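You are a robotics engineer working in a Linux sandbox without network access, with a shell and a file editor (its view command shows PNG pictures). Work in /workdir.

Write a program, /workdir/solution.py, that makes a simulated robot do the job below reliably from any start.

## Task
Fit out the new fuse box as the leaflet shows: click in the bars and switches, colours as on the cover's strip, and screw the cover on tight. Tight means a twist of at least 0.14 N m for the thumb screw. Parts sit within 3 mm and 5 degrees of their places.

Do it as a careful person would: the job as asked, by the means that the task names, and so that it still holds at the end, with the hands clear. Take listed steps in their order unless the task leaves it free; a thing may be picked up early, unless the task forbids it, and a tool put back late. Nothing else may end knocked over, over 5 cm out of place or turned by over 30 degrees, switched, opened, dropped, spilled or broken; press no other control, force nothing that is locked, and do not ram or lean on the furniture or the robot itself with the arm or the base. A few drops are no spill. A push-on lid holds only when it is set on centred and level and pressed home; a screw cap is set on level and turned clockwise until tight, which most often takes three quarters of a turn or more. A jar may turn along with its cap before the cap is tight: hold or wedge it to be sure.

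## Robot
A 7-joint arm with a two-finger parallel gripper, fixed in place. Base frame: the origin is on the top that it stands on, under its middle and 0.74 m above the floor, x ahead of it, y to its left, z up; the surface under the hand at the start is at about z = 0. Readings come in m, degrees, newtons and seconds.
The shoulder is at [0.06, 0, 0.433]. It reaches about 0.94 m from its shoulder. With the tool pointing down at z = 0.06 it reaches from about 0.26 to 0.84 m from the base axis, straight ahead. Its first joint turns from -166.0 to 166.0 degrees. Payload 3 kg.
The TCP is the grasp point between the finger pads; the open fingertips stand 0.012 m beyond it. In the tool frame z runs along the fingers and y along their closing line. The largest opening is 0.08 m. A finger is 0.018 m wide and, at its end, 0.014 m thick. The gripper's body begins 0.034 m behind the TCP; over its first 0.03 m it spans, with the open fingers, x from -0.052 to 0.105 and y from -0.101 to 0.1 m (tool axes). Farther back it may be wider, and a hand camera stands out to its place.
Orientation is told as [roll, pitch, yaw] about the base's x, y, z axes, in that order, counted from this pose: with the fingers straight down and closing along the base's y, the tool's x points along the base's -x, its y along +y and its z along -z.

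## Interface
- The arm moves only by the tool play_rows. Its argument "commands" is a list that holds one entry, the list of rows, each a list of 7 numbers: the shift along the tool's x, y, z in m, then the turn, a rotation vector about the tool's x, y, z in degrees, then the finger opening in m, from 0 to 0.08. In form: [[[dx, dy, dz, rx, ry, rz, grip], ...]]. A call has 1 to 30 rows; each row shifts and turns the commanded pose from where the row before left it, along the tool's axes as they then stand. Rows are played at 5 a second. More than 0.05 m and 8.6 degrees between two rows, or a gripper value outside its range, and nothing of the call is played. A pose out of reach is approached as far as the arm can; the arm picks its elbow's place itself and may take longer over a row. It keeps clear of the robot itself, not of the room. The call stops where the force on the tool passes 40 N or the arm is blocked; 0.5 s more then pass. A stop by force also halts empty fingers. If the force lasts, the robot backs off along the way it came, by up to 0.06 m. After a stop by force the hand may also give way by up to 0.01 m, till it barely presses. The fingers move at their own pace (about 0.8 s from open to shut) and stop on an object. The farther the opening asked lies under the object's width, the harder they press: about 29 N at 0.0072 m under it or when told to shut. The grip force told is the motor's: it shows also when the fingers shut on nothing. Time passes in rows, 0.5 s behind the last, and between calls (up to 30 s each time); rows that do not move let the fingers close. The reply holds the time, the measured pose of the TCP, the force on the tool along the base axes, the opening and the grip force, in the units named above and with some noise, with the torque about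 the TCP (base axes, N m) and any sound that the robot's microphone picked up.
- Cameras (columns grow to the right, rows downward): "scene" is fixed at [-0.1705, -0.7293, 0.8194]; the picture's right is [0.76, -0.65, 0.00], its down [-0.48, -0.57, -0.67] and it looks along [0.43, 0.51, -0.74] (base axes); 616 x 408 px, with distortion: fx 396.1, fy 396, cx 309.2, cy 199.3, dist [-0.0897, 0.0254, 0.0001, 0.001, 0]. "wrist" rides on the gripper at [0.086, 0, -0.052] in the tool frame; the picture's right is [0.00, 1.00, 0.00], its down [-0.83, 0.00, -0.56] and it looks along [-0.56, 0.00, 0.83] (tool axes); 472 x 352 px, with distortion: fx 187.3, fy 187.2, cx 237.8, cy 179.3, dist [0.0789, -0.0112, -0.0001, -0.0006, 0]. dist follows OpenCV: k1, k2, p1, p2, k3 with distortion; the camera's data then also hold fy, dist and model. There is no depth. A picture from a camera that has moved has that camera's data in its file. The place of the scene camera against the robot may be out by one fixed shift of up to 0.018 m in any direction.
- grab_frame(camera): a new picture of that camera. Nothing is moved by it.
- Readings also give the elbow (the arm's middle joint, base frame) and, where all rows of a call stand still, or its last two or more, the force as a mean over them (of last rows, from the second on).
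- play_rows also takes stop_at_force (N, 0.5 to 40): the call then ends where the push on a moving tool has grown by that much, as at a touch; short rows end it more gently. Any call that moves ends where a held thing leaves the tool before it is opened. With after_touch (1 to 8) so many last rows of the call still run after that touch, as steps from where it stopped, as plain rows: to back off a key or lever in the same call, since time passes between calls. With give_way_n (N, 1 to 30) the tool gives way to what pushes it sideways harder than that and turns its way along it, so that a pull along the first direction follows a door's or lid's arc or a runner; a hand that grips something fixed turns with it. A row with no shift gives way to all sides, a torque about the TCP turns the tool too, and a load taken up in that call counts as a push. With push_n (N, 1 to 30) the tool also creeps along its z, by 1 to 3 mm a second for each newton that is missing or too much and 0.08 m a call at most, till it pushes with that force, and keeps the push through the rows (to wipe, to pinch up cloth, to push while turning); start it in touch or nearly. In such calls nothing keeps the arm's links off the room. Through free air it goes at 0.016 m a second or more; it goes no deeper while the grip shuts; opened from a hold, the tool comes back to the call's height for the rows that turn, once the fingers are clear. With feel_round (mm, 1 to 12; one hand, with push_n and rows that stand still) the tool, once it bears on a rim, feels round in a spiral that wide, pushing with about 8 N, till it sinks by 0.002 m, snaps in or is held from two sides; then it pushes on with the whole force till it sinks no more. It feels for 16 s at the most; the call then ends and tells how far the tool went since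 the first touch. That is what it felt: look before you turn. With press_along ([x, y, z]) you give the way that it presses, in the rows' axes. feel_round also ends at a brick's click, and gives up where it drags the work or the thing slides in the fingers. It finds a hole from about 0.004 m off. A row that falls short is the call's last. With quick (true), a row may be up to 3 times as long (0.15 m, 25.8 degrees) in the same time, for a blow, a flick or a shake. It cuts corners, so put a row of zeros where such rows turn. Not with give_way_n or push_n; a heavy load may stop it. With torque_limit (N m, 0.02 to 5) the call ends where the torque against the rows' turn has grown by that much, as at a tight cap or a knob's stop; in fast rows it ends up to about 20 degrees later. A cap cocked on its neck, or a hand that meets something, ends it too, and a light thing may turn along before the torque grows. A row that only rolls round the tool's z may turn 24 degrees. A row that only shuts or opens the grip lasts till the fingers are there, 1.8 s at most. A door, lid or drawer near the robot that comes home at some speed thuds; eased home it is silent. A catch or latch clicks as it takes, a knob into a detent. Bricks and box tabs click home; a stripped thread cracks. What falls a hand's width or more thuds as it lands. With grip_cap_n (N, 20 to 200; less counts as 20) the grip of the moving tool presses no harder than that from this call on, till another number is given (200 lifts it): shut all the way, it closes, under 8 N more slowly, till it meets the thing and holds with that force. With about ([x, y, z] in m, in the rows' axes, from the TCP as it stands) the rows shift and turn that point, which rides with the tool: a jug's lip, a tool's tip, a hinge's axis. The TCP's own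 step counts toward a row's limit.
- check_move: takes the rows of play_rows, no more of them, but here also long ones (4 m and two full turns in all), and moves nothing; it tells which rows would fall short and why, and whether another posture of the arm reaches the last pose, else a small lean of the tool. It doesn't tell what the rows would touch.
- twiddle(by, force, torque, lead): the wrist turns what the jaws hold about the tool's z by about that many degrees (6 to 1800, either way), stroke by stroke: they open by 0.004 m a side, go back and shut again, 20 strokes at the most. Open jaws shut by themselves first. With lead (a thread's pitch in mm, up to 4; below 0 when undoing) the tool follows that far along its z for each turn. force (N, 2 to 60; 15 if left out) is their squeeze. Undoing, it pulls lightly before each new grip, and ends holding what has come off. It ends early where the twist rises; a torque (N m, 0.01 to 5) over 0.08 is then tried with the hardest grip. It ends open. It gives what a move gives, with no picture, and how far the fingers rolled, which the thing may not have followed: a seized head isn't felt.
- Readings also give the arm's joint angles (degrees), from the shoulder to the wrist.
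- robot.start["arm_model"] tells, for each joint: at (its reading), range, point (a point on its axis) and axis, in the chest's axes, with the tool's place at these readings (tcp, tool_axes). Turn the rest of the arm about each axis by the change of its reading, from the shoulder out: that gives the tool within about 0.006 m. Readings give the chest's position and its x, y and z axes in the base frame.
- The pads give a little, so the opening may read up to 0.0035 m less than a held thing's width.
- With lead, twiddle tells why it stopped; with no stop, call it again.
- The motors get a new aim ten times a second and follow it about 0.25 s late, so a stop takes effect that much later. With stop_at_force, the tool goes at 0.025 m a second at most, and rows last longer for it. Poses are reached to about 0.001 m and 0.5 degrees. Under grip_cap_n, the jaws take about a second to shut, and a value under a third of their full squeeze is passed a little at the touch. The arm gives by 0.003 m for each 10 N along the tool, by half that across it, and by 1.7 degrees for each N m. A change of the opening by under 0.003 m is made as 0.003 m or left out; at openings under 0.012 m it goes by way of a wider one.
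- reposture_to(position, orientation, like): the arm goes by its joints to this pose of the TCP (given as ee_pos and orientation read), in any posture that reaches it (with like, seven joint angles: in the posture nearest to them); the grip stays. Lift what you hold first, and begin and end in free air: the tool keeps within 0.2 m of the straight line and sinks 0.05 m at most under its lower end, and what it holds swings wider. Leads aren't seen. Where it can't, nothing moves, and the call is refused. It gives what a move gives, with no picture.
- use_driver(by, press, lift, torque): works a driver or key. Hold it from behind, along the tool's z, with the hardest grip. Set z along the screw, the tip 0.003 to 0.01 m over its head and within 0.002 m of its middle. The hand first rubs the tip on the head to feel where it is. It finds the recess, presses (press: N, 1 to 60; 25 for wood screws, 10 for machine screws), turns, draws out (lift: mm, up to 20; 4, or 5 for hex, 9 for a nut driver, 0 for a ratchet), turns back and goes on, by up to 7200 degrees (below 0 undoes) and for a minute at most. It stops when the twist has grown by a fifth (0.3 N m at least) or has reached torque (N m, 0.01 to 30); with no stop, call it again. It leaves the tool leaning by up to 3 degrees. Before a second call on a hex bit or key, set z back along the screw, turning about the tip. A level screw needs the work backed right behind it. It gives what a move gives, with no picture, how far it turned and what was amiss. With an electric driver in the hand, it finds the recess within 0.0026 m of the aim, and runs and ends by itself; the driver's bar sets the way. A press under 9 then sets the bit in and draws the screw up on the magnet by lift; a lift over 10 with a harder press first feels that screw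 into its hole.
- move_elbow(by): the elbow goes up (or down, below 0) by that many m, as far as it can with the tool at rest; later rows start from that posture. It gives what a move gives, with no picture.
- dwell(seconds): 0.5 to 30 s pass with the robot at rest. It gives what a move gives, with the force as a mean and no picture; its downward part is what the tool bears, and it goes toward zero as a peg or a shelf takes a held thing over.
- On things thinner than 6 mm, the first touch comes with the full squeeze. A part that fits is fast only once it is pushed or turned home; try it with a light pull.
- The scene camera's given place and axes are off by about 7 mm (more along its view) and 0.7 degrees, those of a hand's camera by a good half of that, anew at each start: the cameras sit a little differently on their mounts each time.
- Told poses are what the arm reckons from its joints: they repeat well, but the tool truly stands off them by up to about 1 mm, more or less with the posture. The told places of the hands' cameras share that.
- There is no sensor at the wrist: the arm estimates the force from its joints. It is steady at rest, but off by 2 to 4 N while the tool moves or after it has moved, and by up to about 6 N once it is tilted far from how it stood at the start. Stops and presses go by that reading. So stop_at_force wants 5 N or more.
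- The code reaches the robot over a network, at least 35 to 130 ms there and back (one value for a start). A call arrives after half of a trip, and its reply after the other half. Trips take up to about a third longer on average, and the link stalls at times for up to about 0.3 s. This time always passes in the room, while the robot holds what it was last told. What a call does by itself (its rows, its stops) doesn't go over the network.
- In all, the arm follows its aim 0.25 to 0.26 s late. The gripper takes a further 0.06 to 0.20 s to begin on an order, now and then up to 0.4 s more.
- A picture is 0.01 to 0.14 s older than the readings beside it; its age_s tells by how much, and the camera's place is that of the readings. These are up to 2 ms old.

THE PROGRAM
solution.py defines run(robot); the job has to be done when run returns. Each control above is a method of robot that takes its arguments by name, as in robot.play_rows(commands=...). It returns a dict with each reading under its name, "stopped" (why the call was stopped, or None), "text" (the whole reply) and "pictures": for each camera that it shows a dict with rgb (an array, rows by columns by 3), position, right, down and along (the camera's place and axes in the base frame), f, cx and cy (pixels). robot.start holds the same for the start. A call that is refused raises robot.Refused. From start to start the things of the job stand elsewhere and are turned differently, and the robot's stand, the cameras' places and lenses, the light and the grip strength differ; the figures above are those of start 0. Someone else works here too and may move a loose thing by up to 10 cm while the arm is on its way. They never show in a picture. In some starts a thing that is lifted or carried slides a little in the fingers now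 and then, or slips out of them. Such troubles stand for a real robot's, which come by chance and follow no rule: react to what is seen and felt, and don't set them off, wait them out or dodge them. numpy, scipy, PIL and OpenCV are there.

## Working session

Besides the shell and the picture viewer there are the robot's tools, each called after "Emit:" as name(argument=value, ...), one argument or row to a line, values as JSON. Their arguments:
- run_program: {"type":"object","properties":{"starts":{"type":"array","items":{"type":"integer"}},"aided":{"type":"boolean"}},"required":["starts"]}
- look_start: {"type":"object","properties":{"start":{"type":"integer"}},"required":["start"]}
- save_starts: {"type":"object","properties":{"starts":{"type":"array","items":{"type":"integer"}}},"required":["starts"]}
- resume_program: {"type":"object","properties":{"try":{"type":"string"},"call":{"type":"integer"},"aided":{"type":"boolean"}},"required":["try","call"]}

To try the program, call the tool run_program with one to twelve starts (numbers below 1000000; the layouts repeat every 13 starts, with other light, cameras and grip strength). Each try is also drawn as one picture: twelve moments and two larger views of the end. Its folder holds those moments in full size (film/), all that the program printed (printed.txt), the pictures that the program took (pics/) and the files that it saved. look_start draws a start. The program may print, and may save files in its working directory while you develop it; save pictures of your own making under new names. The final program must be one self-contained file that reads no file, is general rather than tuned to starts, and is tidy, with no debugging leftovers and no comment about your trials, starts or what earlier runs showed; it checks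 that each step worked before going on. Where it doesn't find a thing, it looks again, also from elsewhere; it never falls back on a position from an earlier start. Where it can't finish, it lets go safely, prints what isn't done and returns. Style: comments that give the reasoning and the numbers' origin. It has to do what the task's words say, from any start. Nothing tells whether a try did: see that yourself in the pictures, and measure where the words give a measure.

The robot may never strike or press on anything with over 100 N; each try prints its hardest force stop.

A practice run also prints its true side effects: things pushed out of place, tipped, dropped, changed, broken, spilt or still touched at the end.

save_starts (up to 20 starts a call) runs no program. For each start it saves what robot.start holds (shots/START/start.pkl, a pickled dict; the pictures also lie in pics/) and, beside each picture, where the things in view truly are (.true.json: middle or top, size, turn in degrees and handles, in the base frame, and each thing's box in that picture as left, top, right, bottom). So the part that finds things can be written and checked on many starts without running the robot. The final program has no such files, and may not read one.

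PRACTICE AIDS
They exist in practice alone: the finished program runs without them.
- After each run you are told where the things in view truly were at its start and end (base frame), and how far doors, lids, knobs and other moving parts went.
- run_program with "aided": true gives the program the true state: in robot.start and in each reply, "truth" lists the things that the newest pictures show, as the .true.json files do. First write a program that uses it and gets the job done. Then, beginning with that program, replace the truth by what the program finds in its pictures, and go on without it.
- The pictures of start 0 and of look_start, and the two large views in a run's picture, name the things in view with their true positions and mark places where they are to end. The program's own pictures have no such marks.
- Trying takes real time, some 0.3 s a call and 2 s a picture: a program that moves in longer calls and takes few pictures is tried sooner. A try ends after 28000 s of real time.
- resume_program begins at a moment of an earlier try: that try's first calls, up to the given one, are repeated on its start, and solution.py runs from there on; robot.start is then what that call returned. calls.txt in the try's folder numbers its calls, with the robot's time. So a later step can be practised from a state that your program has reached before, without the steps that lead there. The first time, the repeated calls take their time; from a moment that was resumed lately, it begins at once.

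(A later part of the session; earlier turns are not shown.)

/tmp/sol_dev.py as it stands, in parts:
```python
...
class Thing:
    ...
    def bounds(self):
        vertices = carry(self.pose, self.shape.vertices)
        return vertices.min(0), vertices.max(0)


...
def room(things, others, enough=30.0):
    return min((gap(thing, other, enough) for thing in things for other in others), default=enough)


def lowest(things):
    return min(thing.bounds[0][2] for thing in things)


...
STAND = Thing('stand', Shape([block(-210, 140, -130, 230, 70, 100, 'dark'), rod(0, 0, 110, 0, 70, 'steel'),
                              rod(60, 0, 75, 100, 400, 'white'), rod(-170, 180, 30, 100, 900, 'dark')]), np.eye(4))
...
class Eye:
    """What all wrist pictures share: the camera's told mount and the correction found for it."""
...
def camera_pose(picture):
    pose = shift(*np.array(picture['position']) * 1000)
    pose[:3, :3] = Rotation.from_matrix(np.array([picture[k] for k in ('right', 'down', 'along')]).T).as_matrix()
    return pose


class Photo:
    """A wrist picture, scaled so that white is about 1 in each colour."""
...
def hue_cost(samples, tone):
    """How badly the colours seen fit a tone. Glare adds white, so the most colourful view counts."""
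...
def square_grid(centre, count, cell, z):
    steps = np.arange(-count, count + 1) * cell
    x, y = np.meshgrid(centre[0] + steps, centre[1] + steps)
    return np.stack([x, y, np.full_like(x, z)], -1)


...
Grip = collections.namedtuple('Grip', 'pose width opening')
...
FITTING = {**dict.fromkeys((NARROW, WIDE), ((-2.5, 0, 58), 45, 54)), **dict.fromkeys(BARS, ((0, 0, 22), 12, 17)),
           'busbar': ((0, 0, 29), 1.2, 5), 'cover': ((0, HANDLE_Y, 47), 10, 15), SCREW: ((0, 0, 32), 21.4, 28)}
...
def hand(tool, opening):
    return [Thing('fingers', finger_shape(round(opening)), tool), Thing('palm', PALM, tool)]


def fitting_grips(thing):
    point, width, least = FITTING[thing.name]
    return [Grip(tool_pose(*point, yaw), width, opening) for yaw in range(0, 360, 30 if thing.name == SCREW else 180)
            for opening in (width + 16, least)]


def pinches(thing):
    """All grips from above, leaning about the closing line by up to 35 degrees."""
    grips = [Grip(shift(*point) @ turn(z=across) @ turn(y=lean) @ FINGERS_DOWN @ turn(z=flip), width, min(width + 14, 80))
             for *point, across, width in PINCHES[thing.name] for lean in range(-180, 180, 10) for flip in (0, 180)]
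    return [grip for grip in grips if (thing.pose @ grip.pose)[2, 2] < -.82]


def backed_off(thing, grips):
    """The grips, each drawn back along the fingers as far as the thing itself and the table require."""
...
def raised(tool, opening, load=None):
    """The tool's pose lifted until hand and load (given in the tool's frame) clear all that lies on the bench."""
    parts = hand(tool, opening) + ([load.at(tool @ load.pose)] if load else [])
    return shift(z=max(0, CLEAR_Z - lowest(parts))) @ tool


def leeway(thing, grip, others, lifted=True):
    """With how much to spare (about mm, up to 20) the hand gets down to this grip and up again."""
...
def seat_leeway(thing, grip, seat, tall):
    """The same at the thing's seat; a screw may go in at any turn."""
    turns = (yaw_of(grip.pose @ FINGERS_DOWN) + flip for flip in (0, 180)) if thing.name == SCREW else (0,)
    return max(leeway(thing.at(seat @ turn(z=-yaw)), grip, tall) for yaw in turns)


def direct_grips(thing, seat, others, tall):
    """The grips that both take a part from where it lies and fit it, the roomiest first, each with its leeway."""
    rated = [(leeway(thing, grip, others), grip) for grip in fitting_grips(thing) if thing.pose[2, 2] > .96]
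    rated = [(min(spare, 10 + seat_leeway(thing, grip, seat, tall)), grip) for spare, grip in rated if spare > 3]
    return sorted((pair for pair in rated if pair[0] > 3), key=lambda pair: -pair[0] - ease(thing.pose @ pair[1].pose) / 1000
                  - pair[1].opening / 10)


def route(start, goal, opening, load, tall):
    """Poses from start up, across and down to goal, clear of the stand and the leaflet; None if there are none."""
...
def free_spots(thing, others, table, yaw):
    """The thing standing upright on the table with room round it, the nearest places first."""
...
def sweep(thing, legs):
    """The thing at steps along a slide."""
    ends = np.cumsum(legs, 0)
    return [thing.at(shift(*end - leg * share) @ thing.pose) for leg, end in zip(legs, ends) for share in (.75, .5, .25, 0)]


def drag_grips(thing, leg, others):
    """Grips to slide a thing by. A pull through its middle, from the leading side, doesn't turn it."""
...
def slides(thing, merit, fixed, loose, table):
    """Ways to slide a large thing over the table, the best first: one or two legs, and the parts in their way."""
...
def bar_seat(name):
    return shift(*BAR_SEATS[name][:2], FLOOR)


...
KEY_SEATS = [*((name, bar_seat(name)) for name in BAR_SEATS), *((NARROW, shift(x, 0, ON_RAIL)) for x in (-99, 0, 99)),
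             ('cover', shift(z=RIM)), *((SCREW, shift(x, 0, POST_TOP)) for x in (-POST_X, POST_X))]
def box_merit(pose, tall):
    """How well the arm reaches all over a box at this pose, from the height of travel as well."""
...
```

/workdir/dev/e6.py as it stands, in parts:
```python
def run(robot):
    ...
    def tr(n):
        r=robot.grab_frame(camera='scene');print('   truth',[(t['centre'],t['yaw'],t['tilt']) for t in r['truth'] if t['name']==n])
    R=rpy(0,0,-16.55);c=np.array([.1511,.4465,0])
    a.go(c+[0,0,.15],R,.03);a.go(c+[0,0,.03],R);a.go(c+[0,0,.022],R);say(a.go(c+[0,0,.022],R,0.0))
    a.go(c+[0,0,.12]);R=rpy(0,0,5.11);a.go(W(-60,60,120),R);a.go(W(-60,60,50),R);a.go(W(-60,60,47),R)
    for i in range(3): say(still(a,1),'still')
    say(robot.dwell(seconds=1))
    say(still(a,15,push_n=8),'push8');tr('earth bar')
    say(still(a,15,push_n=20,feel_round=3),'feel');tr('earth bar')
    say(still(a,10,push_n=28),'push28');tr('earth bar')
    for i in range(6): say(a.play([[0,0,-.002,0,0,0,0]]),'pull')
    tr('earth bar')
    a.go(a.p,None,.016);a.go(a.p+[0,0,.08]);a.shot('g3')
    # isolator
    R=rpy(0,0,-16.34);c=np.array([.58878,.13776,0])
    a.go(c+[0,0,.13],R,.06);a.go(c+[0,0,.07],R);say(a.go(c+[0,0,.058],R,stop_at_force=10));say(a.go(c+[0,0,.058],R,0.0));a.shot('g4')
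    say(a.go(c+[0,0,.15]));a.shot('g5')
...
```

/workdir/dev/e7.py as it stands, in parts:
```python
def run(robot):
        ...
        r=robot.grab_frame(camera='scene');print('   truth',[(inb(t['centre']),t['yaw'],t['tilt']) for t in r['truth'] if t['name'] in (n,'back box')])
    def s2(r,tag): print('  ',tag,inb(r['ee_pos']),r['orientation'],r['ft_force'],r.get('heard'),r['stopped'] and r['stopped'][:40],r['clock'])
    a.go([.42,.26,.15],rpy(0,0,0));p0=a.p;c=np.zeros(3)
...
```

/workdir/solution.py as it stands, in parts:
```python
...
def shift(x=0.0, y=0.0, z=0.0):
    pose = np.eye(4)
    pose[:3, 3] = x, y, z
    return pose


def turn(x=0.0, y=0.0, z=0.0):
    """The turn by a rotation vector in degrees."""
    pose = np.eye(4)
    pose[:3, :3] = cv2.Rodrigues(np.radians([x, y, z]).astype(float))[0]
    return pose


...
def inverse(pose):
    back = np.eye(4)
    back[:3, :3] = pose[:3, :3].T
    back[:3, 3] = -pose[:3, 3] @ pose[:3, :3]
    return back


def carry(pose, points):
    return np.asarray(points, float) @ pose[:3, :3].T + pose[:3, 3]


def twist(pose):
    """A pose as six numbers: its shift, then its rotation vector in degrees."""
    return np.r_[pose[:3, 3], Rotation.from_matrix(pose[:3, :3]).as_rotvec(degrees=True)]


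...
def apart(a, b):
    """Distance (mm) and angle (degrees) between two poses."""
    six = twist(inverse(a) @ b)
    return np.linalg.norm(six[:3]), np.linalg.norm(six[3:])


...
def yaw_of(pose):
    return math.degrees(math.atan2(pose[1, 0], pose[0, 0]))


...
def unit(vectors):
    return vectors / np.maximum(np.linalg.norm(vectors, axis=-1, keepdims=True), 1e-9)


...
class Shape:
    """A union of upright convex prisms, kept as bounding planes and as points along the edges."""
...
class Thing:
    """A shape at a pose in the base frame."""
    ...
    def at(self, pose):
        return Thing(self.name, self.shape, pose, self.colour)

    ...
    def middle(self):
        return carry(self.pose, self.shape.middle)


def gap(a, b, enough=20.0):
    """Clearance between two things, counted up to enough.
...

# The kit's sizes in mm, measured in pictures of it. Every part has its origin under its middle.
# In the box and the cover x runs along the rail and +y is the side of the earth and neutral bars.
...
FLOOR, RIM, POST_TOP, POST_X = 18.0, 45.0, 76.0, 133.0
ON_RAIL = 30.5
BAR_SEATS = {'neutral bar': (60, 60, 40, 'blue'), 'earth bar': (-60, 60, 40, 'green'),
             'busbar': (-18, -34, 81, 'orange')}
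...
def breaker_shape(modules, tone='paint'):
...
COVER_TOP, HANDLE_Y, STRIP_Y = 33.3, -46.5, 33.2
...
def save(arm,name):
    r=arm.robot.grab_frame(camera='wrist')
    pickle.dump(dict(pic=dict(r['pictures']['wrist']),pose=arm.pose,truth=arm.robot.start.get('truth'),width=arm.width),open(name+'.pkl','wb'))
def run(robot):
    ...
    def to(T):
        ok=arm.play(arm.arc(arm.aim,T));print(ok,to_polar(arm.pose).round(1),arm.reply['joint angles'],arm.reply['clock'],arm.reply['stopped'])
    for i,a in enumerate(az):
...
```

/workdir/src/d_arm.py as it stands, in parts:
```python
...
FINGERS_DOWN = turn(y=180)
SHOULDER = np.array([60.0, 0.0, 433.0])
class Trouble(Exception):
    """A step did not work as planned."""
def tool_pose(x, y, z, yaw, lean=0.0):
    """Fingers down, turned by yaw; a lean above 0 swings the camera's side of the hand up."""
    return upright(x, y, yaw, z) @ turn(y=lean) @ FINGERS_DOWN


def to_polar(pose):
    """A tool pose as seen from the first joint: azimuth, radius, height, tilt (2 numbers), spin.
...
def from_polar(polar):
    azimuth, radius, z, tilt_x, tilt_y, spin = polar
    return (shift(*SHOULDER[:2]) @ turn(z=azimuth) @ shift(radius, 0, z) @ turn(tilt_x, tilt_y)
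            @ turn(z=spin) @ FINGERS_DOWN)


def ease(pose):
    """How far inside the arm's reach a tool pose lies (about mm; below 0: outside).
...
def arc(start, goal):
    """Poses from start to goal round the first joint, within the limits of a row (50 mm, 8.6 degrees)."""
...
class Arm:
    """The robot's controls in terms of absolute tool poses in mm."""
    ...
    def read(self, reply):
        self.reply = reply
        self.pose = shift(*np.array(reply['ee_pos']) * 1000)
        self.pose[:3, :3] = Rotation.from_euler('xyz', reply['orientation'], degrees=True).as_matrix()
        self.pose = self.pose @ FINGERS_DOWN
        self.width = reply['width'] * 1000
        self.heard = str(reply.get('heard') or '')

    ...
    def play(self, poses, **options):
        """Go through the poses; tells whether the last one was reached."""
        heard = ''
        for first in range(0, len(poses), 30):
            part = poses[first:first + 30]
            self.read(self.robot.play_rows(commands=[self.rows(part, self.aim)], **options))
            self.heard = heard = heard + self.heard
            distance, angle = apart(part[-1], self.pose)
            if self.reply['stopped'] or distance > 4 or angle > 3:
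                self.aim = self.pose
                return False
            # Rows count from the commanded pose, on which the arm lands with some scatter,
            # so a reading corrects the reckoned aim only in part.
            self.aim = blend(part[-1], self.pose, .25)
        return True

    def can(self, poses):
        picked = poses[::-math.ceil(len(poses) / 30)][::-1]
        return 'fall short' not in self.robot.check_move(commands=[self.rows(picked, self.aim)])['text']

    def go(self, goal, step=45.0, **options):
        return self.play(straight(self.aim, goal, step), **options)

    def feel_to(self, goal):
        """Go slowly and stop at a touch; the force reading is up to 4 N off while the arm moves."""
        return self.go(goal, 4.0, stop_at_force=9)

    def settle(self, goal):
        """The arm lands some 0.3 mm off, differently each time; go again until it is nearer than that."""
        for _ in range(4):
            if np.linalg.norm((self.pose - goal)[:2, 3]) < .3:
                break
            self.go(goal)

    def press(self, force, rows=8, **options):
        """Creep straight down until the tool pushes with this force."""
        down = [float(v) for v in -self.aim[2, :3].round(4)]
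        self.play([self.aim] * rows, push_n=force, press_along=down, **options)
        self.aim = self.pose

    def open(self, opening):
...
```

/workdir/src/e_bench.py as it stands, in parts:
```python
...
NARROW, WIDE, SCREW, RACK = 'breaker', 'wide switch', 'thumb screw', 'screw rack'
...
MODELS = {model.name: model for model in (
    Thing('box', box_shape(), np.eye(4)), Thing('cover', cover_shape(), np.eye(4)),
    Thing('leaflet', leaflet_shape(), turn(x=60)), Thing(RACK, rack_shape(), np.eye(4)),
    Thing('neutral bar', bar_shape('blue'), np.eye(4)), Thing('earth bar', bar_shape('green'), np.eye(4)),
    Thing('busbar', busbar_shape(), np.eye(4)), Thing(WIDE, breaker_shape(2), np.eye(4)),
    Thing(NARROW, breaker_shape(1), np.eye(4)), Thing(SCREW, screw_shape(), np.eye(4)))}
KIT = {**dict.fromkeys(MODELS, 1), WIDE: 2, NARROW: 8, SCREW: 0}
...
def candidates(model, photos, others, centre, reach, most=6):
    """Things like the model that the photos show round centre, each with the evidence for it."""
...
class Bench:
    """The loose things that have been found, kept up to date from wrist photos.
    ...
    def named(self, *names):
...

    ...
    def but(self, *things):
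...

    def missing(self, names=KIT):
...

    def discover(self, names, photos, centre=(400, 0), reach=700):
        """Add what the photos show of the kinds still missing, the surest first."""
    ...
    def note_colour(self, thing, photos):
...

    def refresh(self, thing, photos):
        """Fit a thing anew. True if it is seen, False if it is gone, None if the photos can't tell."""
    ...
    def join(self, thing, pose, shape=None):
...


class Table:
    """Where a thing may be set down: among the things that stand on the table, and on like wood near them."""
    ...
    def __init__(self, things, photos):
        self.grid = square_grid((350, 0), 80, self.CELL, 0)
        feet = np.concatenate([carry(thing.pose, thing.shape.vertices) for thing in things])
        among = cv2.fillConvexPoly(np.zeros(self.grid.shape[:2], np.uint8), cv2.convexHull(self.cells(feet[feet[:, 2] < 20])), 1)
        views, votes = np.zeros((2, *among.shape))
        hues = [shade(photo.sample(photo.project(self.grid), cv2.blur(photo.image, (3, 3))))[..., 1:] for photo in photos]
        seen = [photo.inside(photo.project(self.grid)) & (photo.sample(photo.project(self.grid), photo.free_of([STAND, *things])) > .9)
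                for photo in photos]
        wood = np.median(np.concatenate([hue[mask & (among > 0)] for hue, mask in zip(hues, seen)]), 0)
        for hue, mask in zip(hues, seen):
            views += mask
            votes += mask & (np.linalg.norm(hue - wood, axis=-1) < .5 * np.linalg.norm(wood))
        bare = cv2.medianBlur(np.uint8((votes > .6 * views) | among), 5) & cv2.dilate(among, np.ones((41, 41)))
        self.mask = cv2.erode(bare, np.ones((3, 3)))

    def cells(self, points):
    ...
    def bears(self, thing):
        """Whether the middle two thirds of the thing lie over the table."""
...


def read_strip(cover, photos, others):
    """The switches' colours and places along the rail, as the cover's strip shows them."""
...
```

View /workdir/v/a.png

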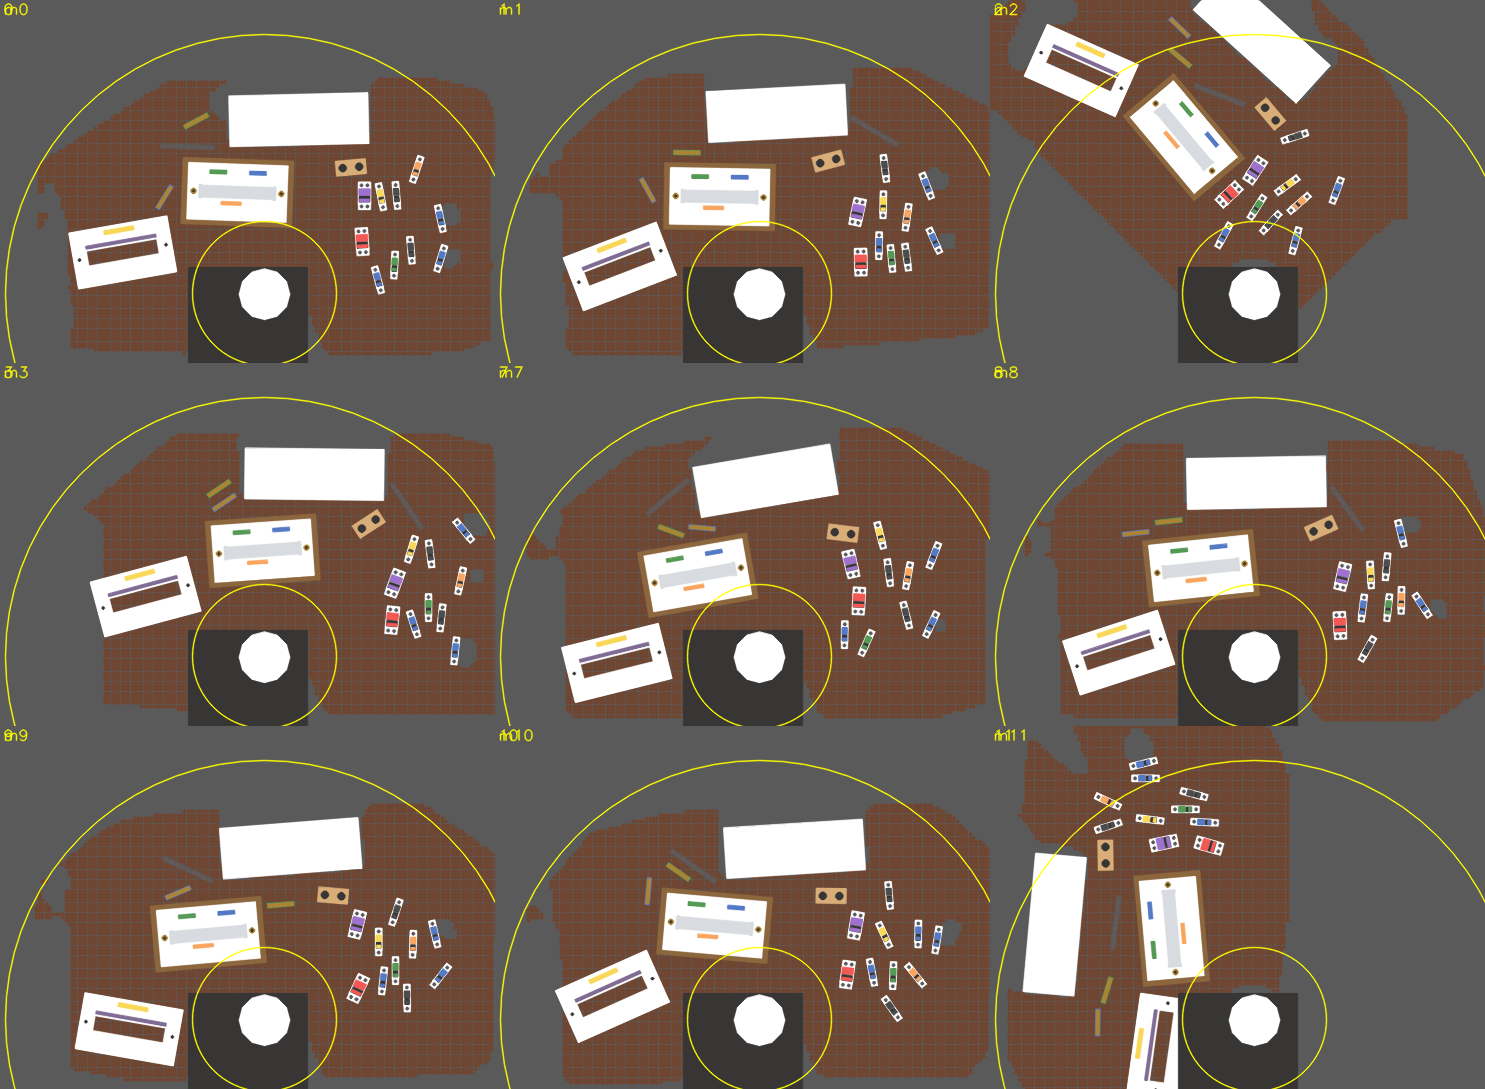

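```bash
cd /workdir; python - <<'E'
s=open('src/e_bench.py').read()
s=s.replace('''        self.mask = cv2.erode(bare, np.ones((3, 3)))
''','''        for thing in things:
            if thing.name == 'leaflet':
                # It stands at the back, where a wall may be near.
                bare[(self.grid - thing.pose[:3, 3]) @ unit(thing.pose[:3, 1] * (1, 1, 0)) > 60] = 0
        self.mask = cv2.erode(bare, np.ones((3, 3)))
''')
open('src/e_bench.py','w').write(s)
E
cat > src/g_hands.py <<'E'
# ------------------------------------------------------------------ looking, gripping, moving

# How a part can come to rest after a fall, besides standing.
TUMBLES = {
    **dict.fromkeys((NARROW, WIDE), [turn(y=90), turn(y=-90), turn(x=90), turn(x=-90)]),
    **dict.fromkeys(BAR_SEATS, [turn(x=90)]), SCREW: [turn(x=180), turn(x=66)], 'cover': []}
# How far a held thing may be off in the fingers: it can slide between the pads and swing about their line.
IN_HAND = (4, 1, 5, 1, 8, 1)


def resting(model, tumble):
    """The model tumbled over, with its middle above the origin and its lowest point on the table."""
    tumbled = model.at(tumble)
    return model.at(shift(*-tumbled.middle[:2], -tumbled.bounds[0][2]) @ tumble)


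class Worker:
    """The arm, its camera and what they know of the bench."""

    def __init__(self, robot):
        self.arm, self.bench, self.table = Arm(robot), Bench(), None
        self.eye = Eye(inverse(self.arm.pose) @ camera_pose(robot.start['pictures']['wrist']))
        # The thing in the fingers, and how it is held.
        self.held = self.grip = None

    # ---------------------------------------------------------- moving

    @property
    def load(self):
        return self.held.at(inverse(self.grip.pose)) if self.held else None

    def check_hold(self):
        """Keep track of the held thing; the pads give by up to 3.5 mm, more means that it is gone."""
        if self.held:
            self.held.pose = self.arm.pose @ self.load.pose
            if abs(self.arm.width - self.grip.width) > min(3.6, .6 * self.grip.width):
                thing, self.held = self.held, None
                thing.lost = True
                raise Trouble(f'the {thing.name} is not in the fingers')

    def move(self, goal, step=45.0, **options):
        reached = self.arm.go(goal, step, **options)
        self.check_hold()
        return reached

    def feel_to(self, goal):
        """Go slowly and stop at a touch; the force reading is up to 4 N off while the arm moves."""
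        return self.move(goal, 4.0, stop_at_force=9)

    def travel(self, goal, opening=None, then=()):
        """Go to a pose over the top of everything. False, with no move, if that or what follows is out of reach."""
        arm = self.arm
        poses = route(arm.aim, goal, self.grip.width if self.held else opening, self.load, self.bench.tall)
        if not poses or not arm.can(poses + list(then)):
            return False
        if not self.held:
            arm.grip = float(opening)
        reached = arm.play(poses)
        self.check_hold()
        if not reached:
            raise Trouble('the arm was stopped on its way')
        return True

    def rise(self):
        top = raised(self.arm.aim, self.arm.width, self.load)
        self.move(top, 20.0)

    # ---------------------------------------------------------- looking

    def photo(self):
        return Photo(self.arm.robot.grab_frame(camera='wrist')['pictures']['wrist'], self.eye, self.arm.width)

    def look_at(self, point, spin=0.0, distance=280.0):
        """A photo of a point from about this distance, or None."""
        outward = unit((point - SHOULDER) * (1, 1, 0))
        tool = tool_pose(0, 0, 0, math.degrees(math.atan2(outward[1], outward[0])) + spin)
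        # Aim with the upper half of the picture; the fingers hide some of the lower.
        ray = (tool @ self.eye.mount)[:3, :3] @ unit(np.array((0, -.15, 1)))
        tool[:3, 3] = point - distance * ray - carry(tool, self.eye.mount[:3, 3])
        for out, up in sorted(itertools.product(range(-300, 301, 30), (0, 60, 120)), key=lambda step: math.hypot(*step)):
            goal = shift(*outward[:2] * out, up) @ tool
            if ease(goal) > 35 and room(hand(goal, 0), self.bench.tall) > 25 and self.travel(goal, 0):
                return self.photo()
        return None

    def views(self, centre, reach, distance=280.0):
        """Photos that cover the table round centre, the nearest first, each with the point that it is aimed at."""
        points = square_grid(centre, 4, .75 * distance, 0).reshape(-1, 3)
        offsets = np.linalg.norm(points - points[len(points) // 2], axis=1)
        for count, index in enumerate(np.argsort(offsets, kind='stable')):
            point = points[index]
            wanted = self.table.bears(MODELS[SCREW].at(shift(*point))) if self.table and count else point[0] > -100
            if offsets[index] <= reach and wanted and 150 < np.linalg.norm((point - SHOULDER)[:2]) < 950:
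                if photo := self.look_at(point, 90.0 * (count % 2), distance):
                    yield point, photo

    def survey(self):
        """Find the kit, and how the camera truly sits on the hand."""
        arm, bench, photos = self.arm, self.bench, []
        arm.grip = 0.0
        # Steep and slanting views in turn, all from higher than the leaflet stands.
        ring = [from_polar([azimuth, 380, 330, 0, 5, 0] if k % 2 else [azimuth, 420, 340, 0, 25, 0])
                for k, azimuth in enumerate(range(-70, 99, 21))]
        for pose in ring if to_polar(arm.pose)[0] < 14 else ring[::-1]:
            arm.play(arc(arm.aim, pose))
            photos.append(self.photo())
        bench.discover(['box'], photos)
        for point, photo in self.views((400, 0), 450, 480.0) if bench.missing(['box']) else ():
            photos.append(photo)
            bench.discover(['box'], photos[-3:], point, 300)
            if not bench.missing(['box']):
                break
        if bench.missing(['box']):
            raise Trouble('the box is nowhere to be seen')
        fit(bench.things, photos, [STAND], radii=(8, 5, 3, 2, 2, 2), calibrate=True)
        self.eye.calibrated = True
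        bench.discover(['leaflet', 'cover'], photos, bench.box.middle, 480)
        # Only views with the hand turned tell a shift of the camera from a shift of the box.
        for spin, distance in ((90, 230), (170, 280), (90, 300), (-70, 260)):
            if photo := self.look_at(bench.box.middle, spin, distance + 150 * bool(bench.missing(['leaflet']))):
                photos.append(photo)
                fit(bench.named('box', 'cover'), photos, bench.tall, radii=(9, 6, 4, 3, 2, 2), calibrate=True)
        for leaflet in bench.named('leaflet'):
            bench.refresh(leaflet, photos)
        bench.discover(KIT, photos, bench.box.middle, 620)
        self.table = Table(bench.things, photos)
        self.complete(KIT, photos)
        self.table = Table(bench.things, photos)

    def complete(self, names, photos=None):
        """Look closer, all over the table, for the things of these kinds that are still missing."""
        bench, photos = self.bench, [] if photos is None else photos
        for point, photo in self.views(bench.box.middle, 650) if bench.missing(names) else ():
            photos.append(photo)
            bench.discover(names, photos[-1:] + photos[-3:-1], point, 190)
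            if not bench.missing(names):
                break

    def find_again(self, thing):
        """Search for a thing that is not where it was: round its old place first, then ever farther."""
        thing.lost, old = True, thing.middle * (1, 1, 0)
        large = thing.shape.radius > 120
        models = [resting(thing, tumble) for tumble in [np.eye(4), *TUMBLES.get(thing.name, ())]]
        for point, photo in self.views(old, 650, 380.0 if large else 280.0):
            found = [pair for model in models for pair in candidates(model, [photo], self.bench.but(thing), point, 170, 3)]
            if found:
                thing.pose, thing.lost, thing.colours = max(found, key=lambda pair: pair[0])[1].pose, False, []
                self.bench.note_colour(thing, [photo])
                return
        raise Trouble(f'the {thing.name} is nowhere to be seen')

    def check_round(self, thing, photo):
        """Measure a thing and its neighbours anew; those that have gone are marked as lost."""
        for other in [thing] + self.bench.but(thing, self.held, *self.bench.tall)[1:]:
            if other is thing or gap(other, thing, 121) < 120:
                seen = self.bench.refresh(other, [photo])
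                other.lost = seen is False or (other is thing and not seen)

    # ---------------------------------------------------------- gripping

    def grasp(self, thing, grips, then=lambda grip: (), suits=lambda: True):
        """Take a thing by the first of the grips that the arm can do, with what is to follow."""
        arm = self.arm
        for grip in itertools.islice(grips, 8):
            tool = thing.pose @ grip.pose
            if self.travel(raised(tool, grip.opening), grip.opening, [tool, *then(grip)]):
                break
        else:
            raise Trouble(f'no grip on the {thing.name} is within reach')
        self.check_round(thing, self.photo())
        planned, tool = tool, thing.pose @ grip.pose
        if thing.lost or not suits() or max(apart(planned, tool)) > 12 or leeway(thing, grip, self.bench.but(thing), False) < 0:
            raise Trouble(f'the {thing.name} is not as it seemed')
        self.move(raised(tool, grip.opening))
        if not self.feel_to(tool):
            raise Trouble(f'the fingers met something on the way down to the {thing.name}')
        arm.open(0)
        self.held, self.grip = thing, grip._replace(pose=inverse(thing.pose) @ arm.pose)
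        self.check_hold()

    def measure_hold(self, photo):
        """See how the held thing really sits between the fingers."""
        thing, tries = self.held, []
        for slid, swung in ((0, 0), (6, 0), (0, 10), (0, -10)):
            seen = thing.at(photo.tool @ shift(z=slid) @ turn(y=swung) @ self.load.pose)
            (share,), (count,) = fit([seen], [photo], self.bench.but(thing), IN_HAND, (8, 5, 3, 2, 2), frame=photo.tool)
            tries.append((share, seen.pose))
            if share > .7:
                break
        share, pose = max(tries, key=lambda one: one[0])
        if share > .4:
            thing.pose, self.grip = pose, self.grip._replace(pose=inverse(pose) @ photo.tool)

    def release(self, opening):
        self.held = None
        self.arm.open(opening)
        self.rise()

    def put_down(self, placed):
        """Stand the held thing on the table as placed shows it. False if that is out of reach."""
        thing, tool = self.held, placed.pose @ self.grip.pose
        if not self.travel(raised(tool, self.grip.width, self.load), then=[tool]):
            return False
        self.measure_hold(self.photo())
        tool = placed.pose @ self.grip.pose
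        self.move(raised(tool, self.grip.width, self.load))
        self.feel_to(shift(z=-1.5) @ tool)
        if thing.pose[2, 3] - placed.pose[2, 3] > 5:
            self.rise()
            raise Trouble(f'something is in the way of the {thing.name}')
        thing.pose = placed.pose
        self.release(self.grip.opening)
        return True

    def let_go(self):
        """Stand anything held on a free spot and lift the hand clear."""
        bench = self.bench
        if thing := self.held:
            self.rise()
            others = bench.but(thing)
            spots = (placed for placed in free_spots(thing, others, self.table, yaw_of(thing.pose))
                     if leeway(placed, self.grip, others) > 5)
            if not any(self.put_down(placed) for placed in itertools.islice(spots, 10)):
                self.feel_to(shift(z=-lowest([thing]) - 1.5) @ self.arm.aim)
                self.release(self.grip.opening)
        else:
            self.rise()

    def set_aside(self, thing, seat, keep_out=()):
        """Carry a part to a free spot from which it can be fitted."""
        bench = self.bench
        others = bench.but(thing)
        later = others + list(keep_out)
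        rated = [(leeway(thing, grip, others), grip) for grip in backed_off(thing, pinches(thing))]
        grips = [grip for spare, grip in sorted(rated, key=lambda pair: 40 * (thing.pose @ pair[1].pose)[2, 2] - pair[0]) if spare > 2]
        for placed in free_spots(thing, later, self.table, yaw_of(seat)) if grips else ():
            if any(spare > 14 for spare, _ in direct_grips(placed, seat, later, bench.tall)):
                if usable := [grip for grip in grips if leeway(placed, grip, others) > 5]:
                    self.grasp(thing, usable, lambda grip: [raised(pose @ grip.pose, grip.width, thing.at(inverse(grip.pose)))
                                                            for pose in (thing.pose, placed.pose)] + [placed.pose @ grip.pose])
                    self.put_down(placed)
                    return
        raise Trouble(f'there is no way to move the {thing.name} to a free spot')

    def drag(self, thing, leg):
        """Slide a large thing over the table and see where it ends."""
        self.grasp(thing, drag_grips(thing, leg, self.bench.but(thing)), lambda grip: [shift(*leg) @ thing.pose @ grip.pose])
        # The box takes some 13 N to move; twice that means it has met something.
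        self.move(shift(*leg) @ self.arm.aim, 10.0, stop_at_force=30)
        self.release(self.grip.opening)
        photos = [photo for photo in [self.look_at(thing.middle, 90, 300)] if photo]
        if photos:
            fit([thing], photos, self.bench.but(thing), radii=(16, 12, 8, 5, 3, 2))
        if not photos or not self.bench.refresh(thing, photos):
            self.find_again(thing)


E
cat > src/h_job.py <<'E'
# ------------------------------------------------------------------ the job

class Job(Worker):
    """The leaflet's steps."""

    def __init__(self, robot):
        super().__init__(robot)
        self.slots, self.done = [], []

    def persist(self, action, tries=8):
        """Repeat an action until it reports success; each trouble leaves the hand empty and clear."""
        reason = 'it did not come out right'
        for _ in range(tries):
            try:
                self.let_go()
                for thing in self.bench.things:
                    if thing.lost:
                        self.find_again(thing)
                if action():
                    return
            except Trouble as trouble:
                reason = str(trouble)
        raise Trouble(reason)

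    def one(self, name):
        self.complete([name])
        if not self.bench.named(name):
            raise Trouble(f'the {name} is nowhere to be seen')
        return self.bench.named(name)[0]

    # ---------------------------------------------------------- getting ready

    def read_cover(self):
        cover = self.one('cover')
        # Two sides, since glare can wash the colours out.
        photos = [photo for spin in (0, 90) if (photo := self.look_at(carry(cover.pose, (0, STRIP_Y, COVER_TOP)), spin, 220))]
        cover.lost = not (photos and self.bench.refresh(cover, photos))
        self.slots = None if cover.lost else read_strip(cover, photos, self.bench.but(cover))
        return bool(self.slots)

    def make_way(self, thing, seat, keep_out=()):
        """Move a part out of keep_out, to where it can be picked up for its seat."""
        bench = self.bench
        if thing.name != 'cover':
            return self.set_aside(thing, seat, keep_out)
        loose = bench.named(*BAR_SEATS, NARROW, WIDE)
        fixed = bench.but(thing, *loose)

        def merit(pose):
            clear = room([thing.at(pose)], keep_out, 16) > 15
            return max((spare for spare, _ in direct_grips(thing.at(pose), seat, fixed, bench.tall) if clear), default=0)

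        self.slide(thing, merit, fixed, loose, keep_out)

    def slide(self, thing, merit, fixed, loose, keep_out=()):
        for legs, in_the_way in slides(thing, merit, fixed, loose, self.table):
            path = sweep(thing, legs)
            goal = (path[-1] if thing.name == 'box' else keep_out[-1] if keep_out else self.bench.box).pose
            for other in in_the_way:
                if room([other], path, 13) < 12:
                    seat = next(seat for name, seat in KEY_SEATS if name == other.name.replace(WIDE, NARROW))
                    self.make_way(other, goal @ seat, [*path, *keep_out])
            ends = thing.middle + np.cumsum(legs, 0)
            for end in ends:
                self.drag(thing, (end - thing.middle) * (1, 1, 0))
            return
        raise Trouble(f'there is no room to slide the {thing.name}')

    def place_box(self):
        """Close to its base the arm can't hold its fingers straight down, so the box may have to be drawn out."""
        bench = self.bench
        if box_merit(bench.box.pose, bench.tall) > 10:
            return True
        loose = bench.named(*BAR_SEATS, NARROW, WIDE, 'cover')
        self.slide(bench.box, lambda pose: box_merit(pose, bench.tall), bench.but(bench.box, *loose), loose)
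        return False

    # ---------------------------------------------------------- fitting

    def fetch(self, things, seat, suits=lambda thing: True):
        """Pick up the handiest of these parts. False if one had to be moved first."""
        bench = self.bench
        place = bench.box.pose @ seat
        if max(seat_leeway(things[0], grip, place, bench.tall) for grip in fitting_grips(things[0])) < 0:
            self.place_box()
            return False
        options = [(direct_grips(thing, place, bench.but(thing), bench.tall), thing) for thing in things]
        grips, thing = max(options, key=lambda pair: (pair[0][0][0] if pair[0] else 0) - gap(pair[1], bench.box, 900) / 100)
        if not grips:
            self.make_way(thing, place)
            return False
        self.grasp(thing, (grip for _, grip in grips), lambda grip: [raised(thing.pose @ grip.pose, grip.width, thing.at(inverse(grip.pose)))],
                   lambda: suits(thing))
        return True

    def tool_for(self, seat, x=0.0, y=0.0, z=0.0):
        """The tool's pose that has the held part this far from its seat."""
        return self.bench.box.pose @ shift(x, y, z) @ seat @ self.grip.pose

    def measure(self):
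        """Measure the held part and the box in one photo, so that the camera's own errors cancel."""
        photo, box = self.photo(), self.bench.box
        self.measure_hold(photo)
        if not self.bench.refresh(box, [photo]):
            box.lost = True
            self.rise()
            self.find_again(box)
            return False
        return True

    def bring(self, seat, x, z):
        """Carry the held part over the box and lower it to x and z from its seat."""
        for _ in range(4):
            near = self.tool_for(seat, x, z=z)
            if not self.travel(raised(near, self.grip.width, self.load), then=[self.tool_for(seat)]):
                break
            if self.measure():
                near = self.tool_for(seat, x, z=z)
                self.move(raised(near, self.grip.width, self.load))
                if not self.feel_to(near):
                    self.rise()
                elif self.measure():
                    return
        raise Trouble(f'the {self.held.name} does not get to its place')

    def push_home(self, forces, **options):
        """Press with growing force until the part clicks."""
        for force in forces:
            self.arm.press(force, **options)
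            if clicked := 'snap' in self.arm.heard:
                break
        self.arm.press(2, 3)
        self.check_hold()
        return clicked

    def leave(self, seat, shape=None):
        thing = self.held
        self.bench.join(thing, seat, shape)
        self.release(FITTING[thing.name][2])

    def fit_bar(self, name):
        seat = bar_seat(name)
        if not self.fetch([self.one(name)], seat):
            return False
        # The clips stand 4.5 mm over the floor.
        self.bring(seat, 0, 8)
        for x, y in ((0, 0), (.8, 0), (-.8, 0), (0, .8), (0, -.8)):
            self.move(self.tool_for(seat, x, y, 7))
            self.arm.settle(self.tool_for(seat, x, y, 7))
            if self.push_home((10, 18, 27)):
                self.leave(seat)
                return True
        raise Trouble(f'the {name} does not click in')

    def switches_for(self, slot):
        """The loose switches of a slot's colour; all are matched to all open slots at once."""
        loose, slots = self.bench.named(NARROW, WIDE), [other for other in self.slots if other not in self.done]
        costs = [[hue_cost(thing.colours, colour) + 9 * ((thing.name == WIDE) != (modules == 2)) for colour, modules, _ in slots]
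                 for thing in loose]
        return [loose[a] for a, b in zip(*linear_sum_assignment(np.reshape(costs, (-1, len(slots)))))
                if slots[b][0] == slot[0] and costs[a][b] < 9]

    def fit_switch(self, slot):
        colour, modules, x = slot
        if not self.switches_for(slot):
            self.complete([NARROW, WIDE])
        if not self.switches_for(slot):
            raise Trouble(f'no {colour} switch is to be seen')
        seat = shift(x, 0, ON_RAIL)
        if not self.fetch(self.switches_for(slot), seat, lambda thing: thing in self.switches_for(slot)):
            return False
        # The row has 0.3 mm of play per switch. Each comes down 2 mm clear of the last and moves up to it
        # above the rail's end stops, which stand 18 mm over the seat. Crowding them a little leaves the last one room.
        self.bring(seat, -2, 23)
        crowd = .6 * (1 - x / 108) / 2
        for extra in (0, -.8, .8):
            self.move(self.tool_for(seat, crowd + extra, z=22), 2.0)
            self.feel_to(self.tool_for(seat, crowd + extra, z=7))
            if self.push_home((10, 18, 27)):
                found = (inverse(self.bench.box.pose) @ self.held.pose)[0, 3]
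                self.leave(shift(np.clip(found, x - 1, x + 1), 0, ON_RAIL), breaker_shape(modules, colour))
                self.done.append(slot)
                return True
        raise Trouble(f'the {colour} switch does not click in')

    def fit_cover(self):
        seat = shift(z=RIM)
        if not self.fetch([self.one('cover')], seat):
            return False
        # The window meets the switches' noses 16 mm over the seat, with 1 mm of play all round.
        self.bring(seat, 0, 21)
        for x, y in ((0, 0), (0, 1), (0, -1), (1, 0), (-1, 0)):
            self.move(self.tool_for(seat, x, y, 19))
            self.arm.settle(self.tool_for(seat, x, y, 19))
            self.feel_to(self.tool_for(seat, x, y, -1))
            if self.held.pose[2, 3] < RIM + 3:
                self.leave(seat)
                return True
        raise Trouble('the cover does not go down')

    def steps(self):
        yield 'reading the cover', self.read_cover
        yield 'bringing the box within reach', self.place_box
        for name in BAR_SEATS:
            yield f'the {name}', functools.partial(self.fit_bar, name)
        # The leaflet has the wide switches first, then the row from their end on.
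        for slot in sorted(self.slots, key=lambda slot: (-slot[1], -slot[2])):
            yield f'the {slot[0]} switch', functools.partial(self.fit_switch, slot)
        yield 'the cover', self.fit_cover


def run(robot):
    job, step = Job(robot), 'finding the kit'
    try:
        job.survey()
        for step, action in job.steps():
            job.persist(action)
    except Trouble as trouble:
        print(f'Not done: {step} and all after it, because {trouble}.')
        job.let_go()
E
python - <<'E'
s=open('/workdir/src/d_arm.py').read()
a=s.index("    def feel_to(");b=s.index("    def settle(")
s=s[:a]+s[b:]
open('/workdir/src/d_arm.py','w').write(s)
E
cat > dev/hook.py <<'E'

# ================= development hook =================
import pickle,time,traceback,sys
np.set_printoptions(precision=1,suppress=True,linewidth=200)
_LOG=open('log.txt','w');_D=[0];_N=[0];_P=[0];_J=[None];_T0=time.process_time()
def log(*a): print(f'{_N[0]:4d} '+' '*_D[0],*a,file=_LOG,flush=True)
def _f(x):
    if isinstance(x,Thing): return f'{x.name}@{twist(x.pose).round(1)}'
    if isinstance(x,np.ndarray): return str(twist(x).round(1)) if x.shape==(4,4) else str(x.round(1))
    if isinstance(x,(list,tuple)): return '['+','.join(_f(v) for v in x[:3])+']'
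    if isinstance(x,float): return f'{x:.2f}'
    return '' if callable(x) or hasattr(x,'__next__') or isinstance(x,(Photo,dict)) else str(x)
def _wrap(cls,name,after=None):
    f=getattr(cls,name)
    def g(self,*a,**k):
        log(name,*map(_f,a));_D[0]+=1
        try:
            r=f(self,*a,**k)
            if after: after(self,r,*a)
            return r
        except Trouble as t:
            if not hasattr(t,'told'): t.told=1;log('TROUBLE',t)
            raise
        finally: _D[0]-=1
    setattr(cls,name,g)
def _state(job):
    return dict(things=[(t.name,t.shape.prisms,t.pose,t.colours,t.lost) for t in job.bench.things],wanted=job.bench.wanted,fix=job.eye.fix,mount=job.eye.mount,
      table=job.table and (job.table.grid,job.table.mask),slots=job.slots,done=job.done,call=_N[0],aim=job.arm.aim,pose=job.arm.pose,grip=job.arm.grip,
      held=job.held and job.bench.things.index(job.held),hold=job.grip and tuple(job.grip))
def _restore(job,s):
    job.bench.things=[]
    for n,p,T,c,l in s['things']:
        t=Thing(n,Shape(p),T);t.colours,t.lost=c,l;job.bench.things.append(t)
    job.bench.wanted=s['wanted'];job.eye.fix=s['fix'];job.eye.mount=s['mount'];job.eye.calibrated=True;job.slots=s['slots'];job.done=s['done']
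    job.table=Table.__new__(Table);job.table.grid,job.table.mask=s['table'];job.arm.grip=s['grip']
    job.held=None if s['held'] is None else job.bench.things[s['held']];job.grip=s['hold'] and Grip(*s['hold'])
class _Spy:
    def __init__(s,r): s.r=r;s.start=r.start;s.Refused=r.Refused
    def __getattr__(s,n):
        def g(**k):
            r=getattr(s.r,n)(**k);_N[0]+=1
            o={a:b for a,b in k.items() if a not in('commands','press_along')}
            if n=='grab_frame':
                _P[0]+=1
                if _J[0].table: pickle.dump(dict(pic=dict(r['pictures']['wrist']),pose=_J[0].arm.pose,width=_J[0].arm.width,state={**_state(_J[0]),'table':None,'things':[(*t[:3],[],t[4]) for t in _state(_J[0])['things']]}),open(f'p{_N[0]:04d}.pkl','wb'))
                else: pickle.dump(dict(pic=dict(r['pictures']['wrist']),pose=_J[0].arm.pose,width=_J[0].arm.width),open(f'p{_N[0]:04d}.pkl','wb'))
                log('photo')
            elif n=='check_move':
                if 'fall short' in r['text']: log('CHECK',r['text'][:260].replace('\n',' '))
            elif o or r['stopped'] or r.get('heard') or n!='play_rows':
                log('>',n[:7],o,np.array(r['ee_pos'])*1000,'F',r['ft_force'],'w',round(r['width']*1000,1),'STOP '+str(r['stopped'])[:110] if r['stopped'] else '','HEARD '+str(r['heard']) if r.get('heard') else '',r['text'][:400] if n=='twiddle' or 'feel_round' in k else '')
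            return r
        return g
def _things(job,*_):
    log('fix',_f(job.eye.fix),'cpu',round(time.process_time()-_T0))
    for t in job.bench.things: log(_f(t),min(('blue','black','green','yellow','orange','red','purple'),key=lambda c:hue_cost(t.colours,c)) if t.colours else '')
_wrap(Job,'survey',_things)
for _n in 'complete set_aside drag put_down make_way fit_bar fit_switch fit_cover bring fit_screw'.split():
    if hasattr(Job,_n): _wrap(Job,_n)
_wrap(Job,'find_again',lambda j,r,t:log('found',_f(t)))
_wrap(Job,'read_cover',lambda j,r:log(j.slots and [s[0] for s in j.slots]))
_wrap(Job,'place_box',lambda j,r:log('merit',round(box_merit(j.bench.box.pose,j.bench.tall)),_f(j.bench.box)))
_wrap(Job,'grasp',lambda j,r,*a:log('grip',_f(j.grip.pose@FINGERS_DOWN),'w',round(j.arm.width,1),'q',j.arm.reply['joint angles']))
_wrap(Job,'push_home',lambda j,r,*a:log('clicked' if r else 'NO CLICK',_f(inverse(j.bench.box.pose)@j.held.pose)))
_fit=fit;_last=[]
def fit(things,*a,**k):
    r=_fit(things,*a,**k);_last.append((round(float(r[0][0]),2),int(r[1][0])));return r
_refresh=Bench.refresh
def _r(self,t,ph):
    T=t.pose;_last.clear();r=_refresh(self,t,ph);d=apart(T,t.pose)
    if r is False or d[0]>2 or d[1]>2 or t.name=='box': log('refresh',t.name,r,_last,'moved',twist(inverse(T)@t.pose).round(1))
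    return r
Bench.refresh=_r
_mh=Job.measure_hold
def _m(self,ph):
    T=self.grip.pose;_last.clear();_mh(self,ph);log('hold',_last,_f(self.grip.pose@FINGERS_DOWN))
Job.measure_hold=_m
_play=Arm.play
def _p(self,poses,**o):
    r=_play(self,poses,**o)
    if not r and not self.reply['stopped'] and 'push_n' not in o: log('SHORT',_f(poses[-1]),_f(self.pose),self.reply['joint angles'],self.reply['text'][:200].replace('\n',' '))
    return r
Arm.play=_p
_persist=Job.persist;_K=[0]
def _ps(self,action,*a):
    _K[0]+=1;pickle.dump(_state(self),open(f's{_K[0]:02d}.pkl','wb'));log('=== step',_K[0],'clock',self.arm.reply['clock'],'cpu',round(time.process_time()-_T0))
    if _K[0]>STOP_AFTER: raise Trouble('dev stop')
    if _K[0]>=SKIP_TO: _persist(self,action,*a)
Job.persist=_ps
_init=Job.__init__
def _i(self,robot):
    _init(self,robot);_J[0]=self
    if STATE: s=pickle.loads(STATE);_restore(self,s);_N[0]=s['call']
Job.__init__=_i
_run=run
def run(robot):
    if STATE: Job.survey=lambda s:None
    try: _run(_Spy(robot))
    except Exception: log(traceback.format_exc());print(traceback.format_exc()[-600:])
    log('END photos',_P[0],'cpu',round(time.process_time()-_T0),'clock',_J[0].arm.reply['clock'])
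E
cat > dev/mk.py <<'E'
"""mk.py [final] | [stop=N] [state=runs/X/sNN.pkl] [extra=file]"""
import sys,glob,pickle,os
os.chdir('/workdir')
o=dict(a.split('=') for a in sys.argv[1:] if '=' in a)
s=''.join(open(f).read() for f in sorted(glob.glob('src/[0a-z]_*.py')))
if 'final' not in sys.argv:
    if 'extra' in o: s+='\n'+open(o['extra']).read()
    st=None;k=0
    if 'state' in o:
        d=pickle.load(open(o['state'],'rb'));st=pickle.dumps(d);k=int(o['state'][-6:-4]);print('resume at call',d['call'])
    s+=f'\nSTOP_AFTER={o.get("stop",99)}\nSKIP_TO={k}\nSTATE={st!r}\n'+open('dev/hook.py').read()
open('solution.py','w').write(s);compile(s,'solution.py','exec')
E
python dev/mk.py; python -m pyflakes solution.py 2>/dev/null | head
```

```text
(no output)
```

Emit:
run_program(
  starts=[11],
)

```text
start 11: the program ran to its end; ended at 392 s after 218 calls; force stops 0; side effects: none; picture: runs/011_start11/film.png
truly, at the start (base frame, m): back box middle [0.338, 0.251, 0.038], turned 5.0 degrees; front cover middle [-0.02, 0.281, 0.025], turned -8.0 degrees; busbar middle [0.356, 0.42, 0.012], turned -7.0 degrees; earth bar middle [0.151, 0.447, 0.015], turned -17.0 degrees; neutral bar middle [0.053, 0.475, 0.015], turned -1.0 degrees; mains isolator middle [0.589, 0.138, 0.035], turned -16.0 degrees; trip unit middle [0.597, 0.274, 0.035], turned 12.0 degrees; black circuit breaker middle [0.648, 0.443, 0.035], turned 18.0 degrees; blue circuit breaker middle [0.66, 0.151, 0.035], turned -3.0 degrees; blue circuit breaker middle [0.838, 0.336, 0.035], turned 14.0 degrees; black circuit breaker middle [0.745, 0.183, 0.035], turned -15.0 degrees; yellow circuit breaker middle [0.668, 0.316, 0.035], turned -7.0 degrees; blue circuit breaker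 middle [0.793, 0.33, 0.035], turned 0.0 degrees; orange circuit breaker middle [0.723, 0.444, 0.035], turned -25.0 degrees; green circuit breaker middle [0.699, 0.209, 0.035], turned 0.0 degrees; thumb screw middle [0.535, 0.451, 0.023], turned 1.0 degrees
truly, at the end (base frame, m): back box middle [0.338, 0.252, 0.038], turned 5.0 degrees; front cover middle [-0.02, 0.281, 0.025], turned -8.0 degrees; busbar middle [0.356, 0.42, 0.012], turned -7.0 degrees; earth bar middle [0.273, 0.306, 0.033], turned -175.0 degrees; neutral bar middle [0.393, 0.317, 0.033], turned 5.0 degrees; mains isolator middle [0.589, 0.138, 0.035], turned -16.0 degrees; trip unit middle [0.597, 0.274, 0.035], turned 12.0 degrees; black circuit breaker middle [0.648, 0.443, 0.035], turned 18.0 degrees; blue circuit breaker middle [0.66, 0.151, 0.035], turned -3.0 degrees; blue circuit breaker middle [0.838, 0.336, 0.035], turned 14.0 degrees; black circuit breaker middle [0.745, 0.183, 0.035], turned -15.0 degrees; yellow circuit breaker middle [0.668, 0.316, 0.035], turned -7.0 degrees; blue circuit breaker middle [0.793, 0.33, 0.035], turned 0.0 degrees; orange circuit breaker middle [0.723, 0.444, 0.035], turned -25.0 degrees; green circuit breaker middle [0.699, 0.209, 0.035], turned 0.0 degrees; thumb screw middle [0.535, 0.451, 0.023], turned 1.0 degrees
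Not done: the busbar and all after it, because the busbar is not as it seemed.
```

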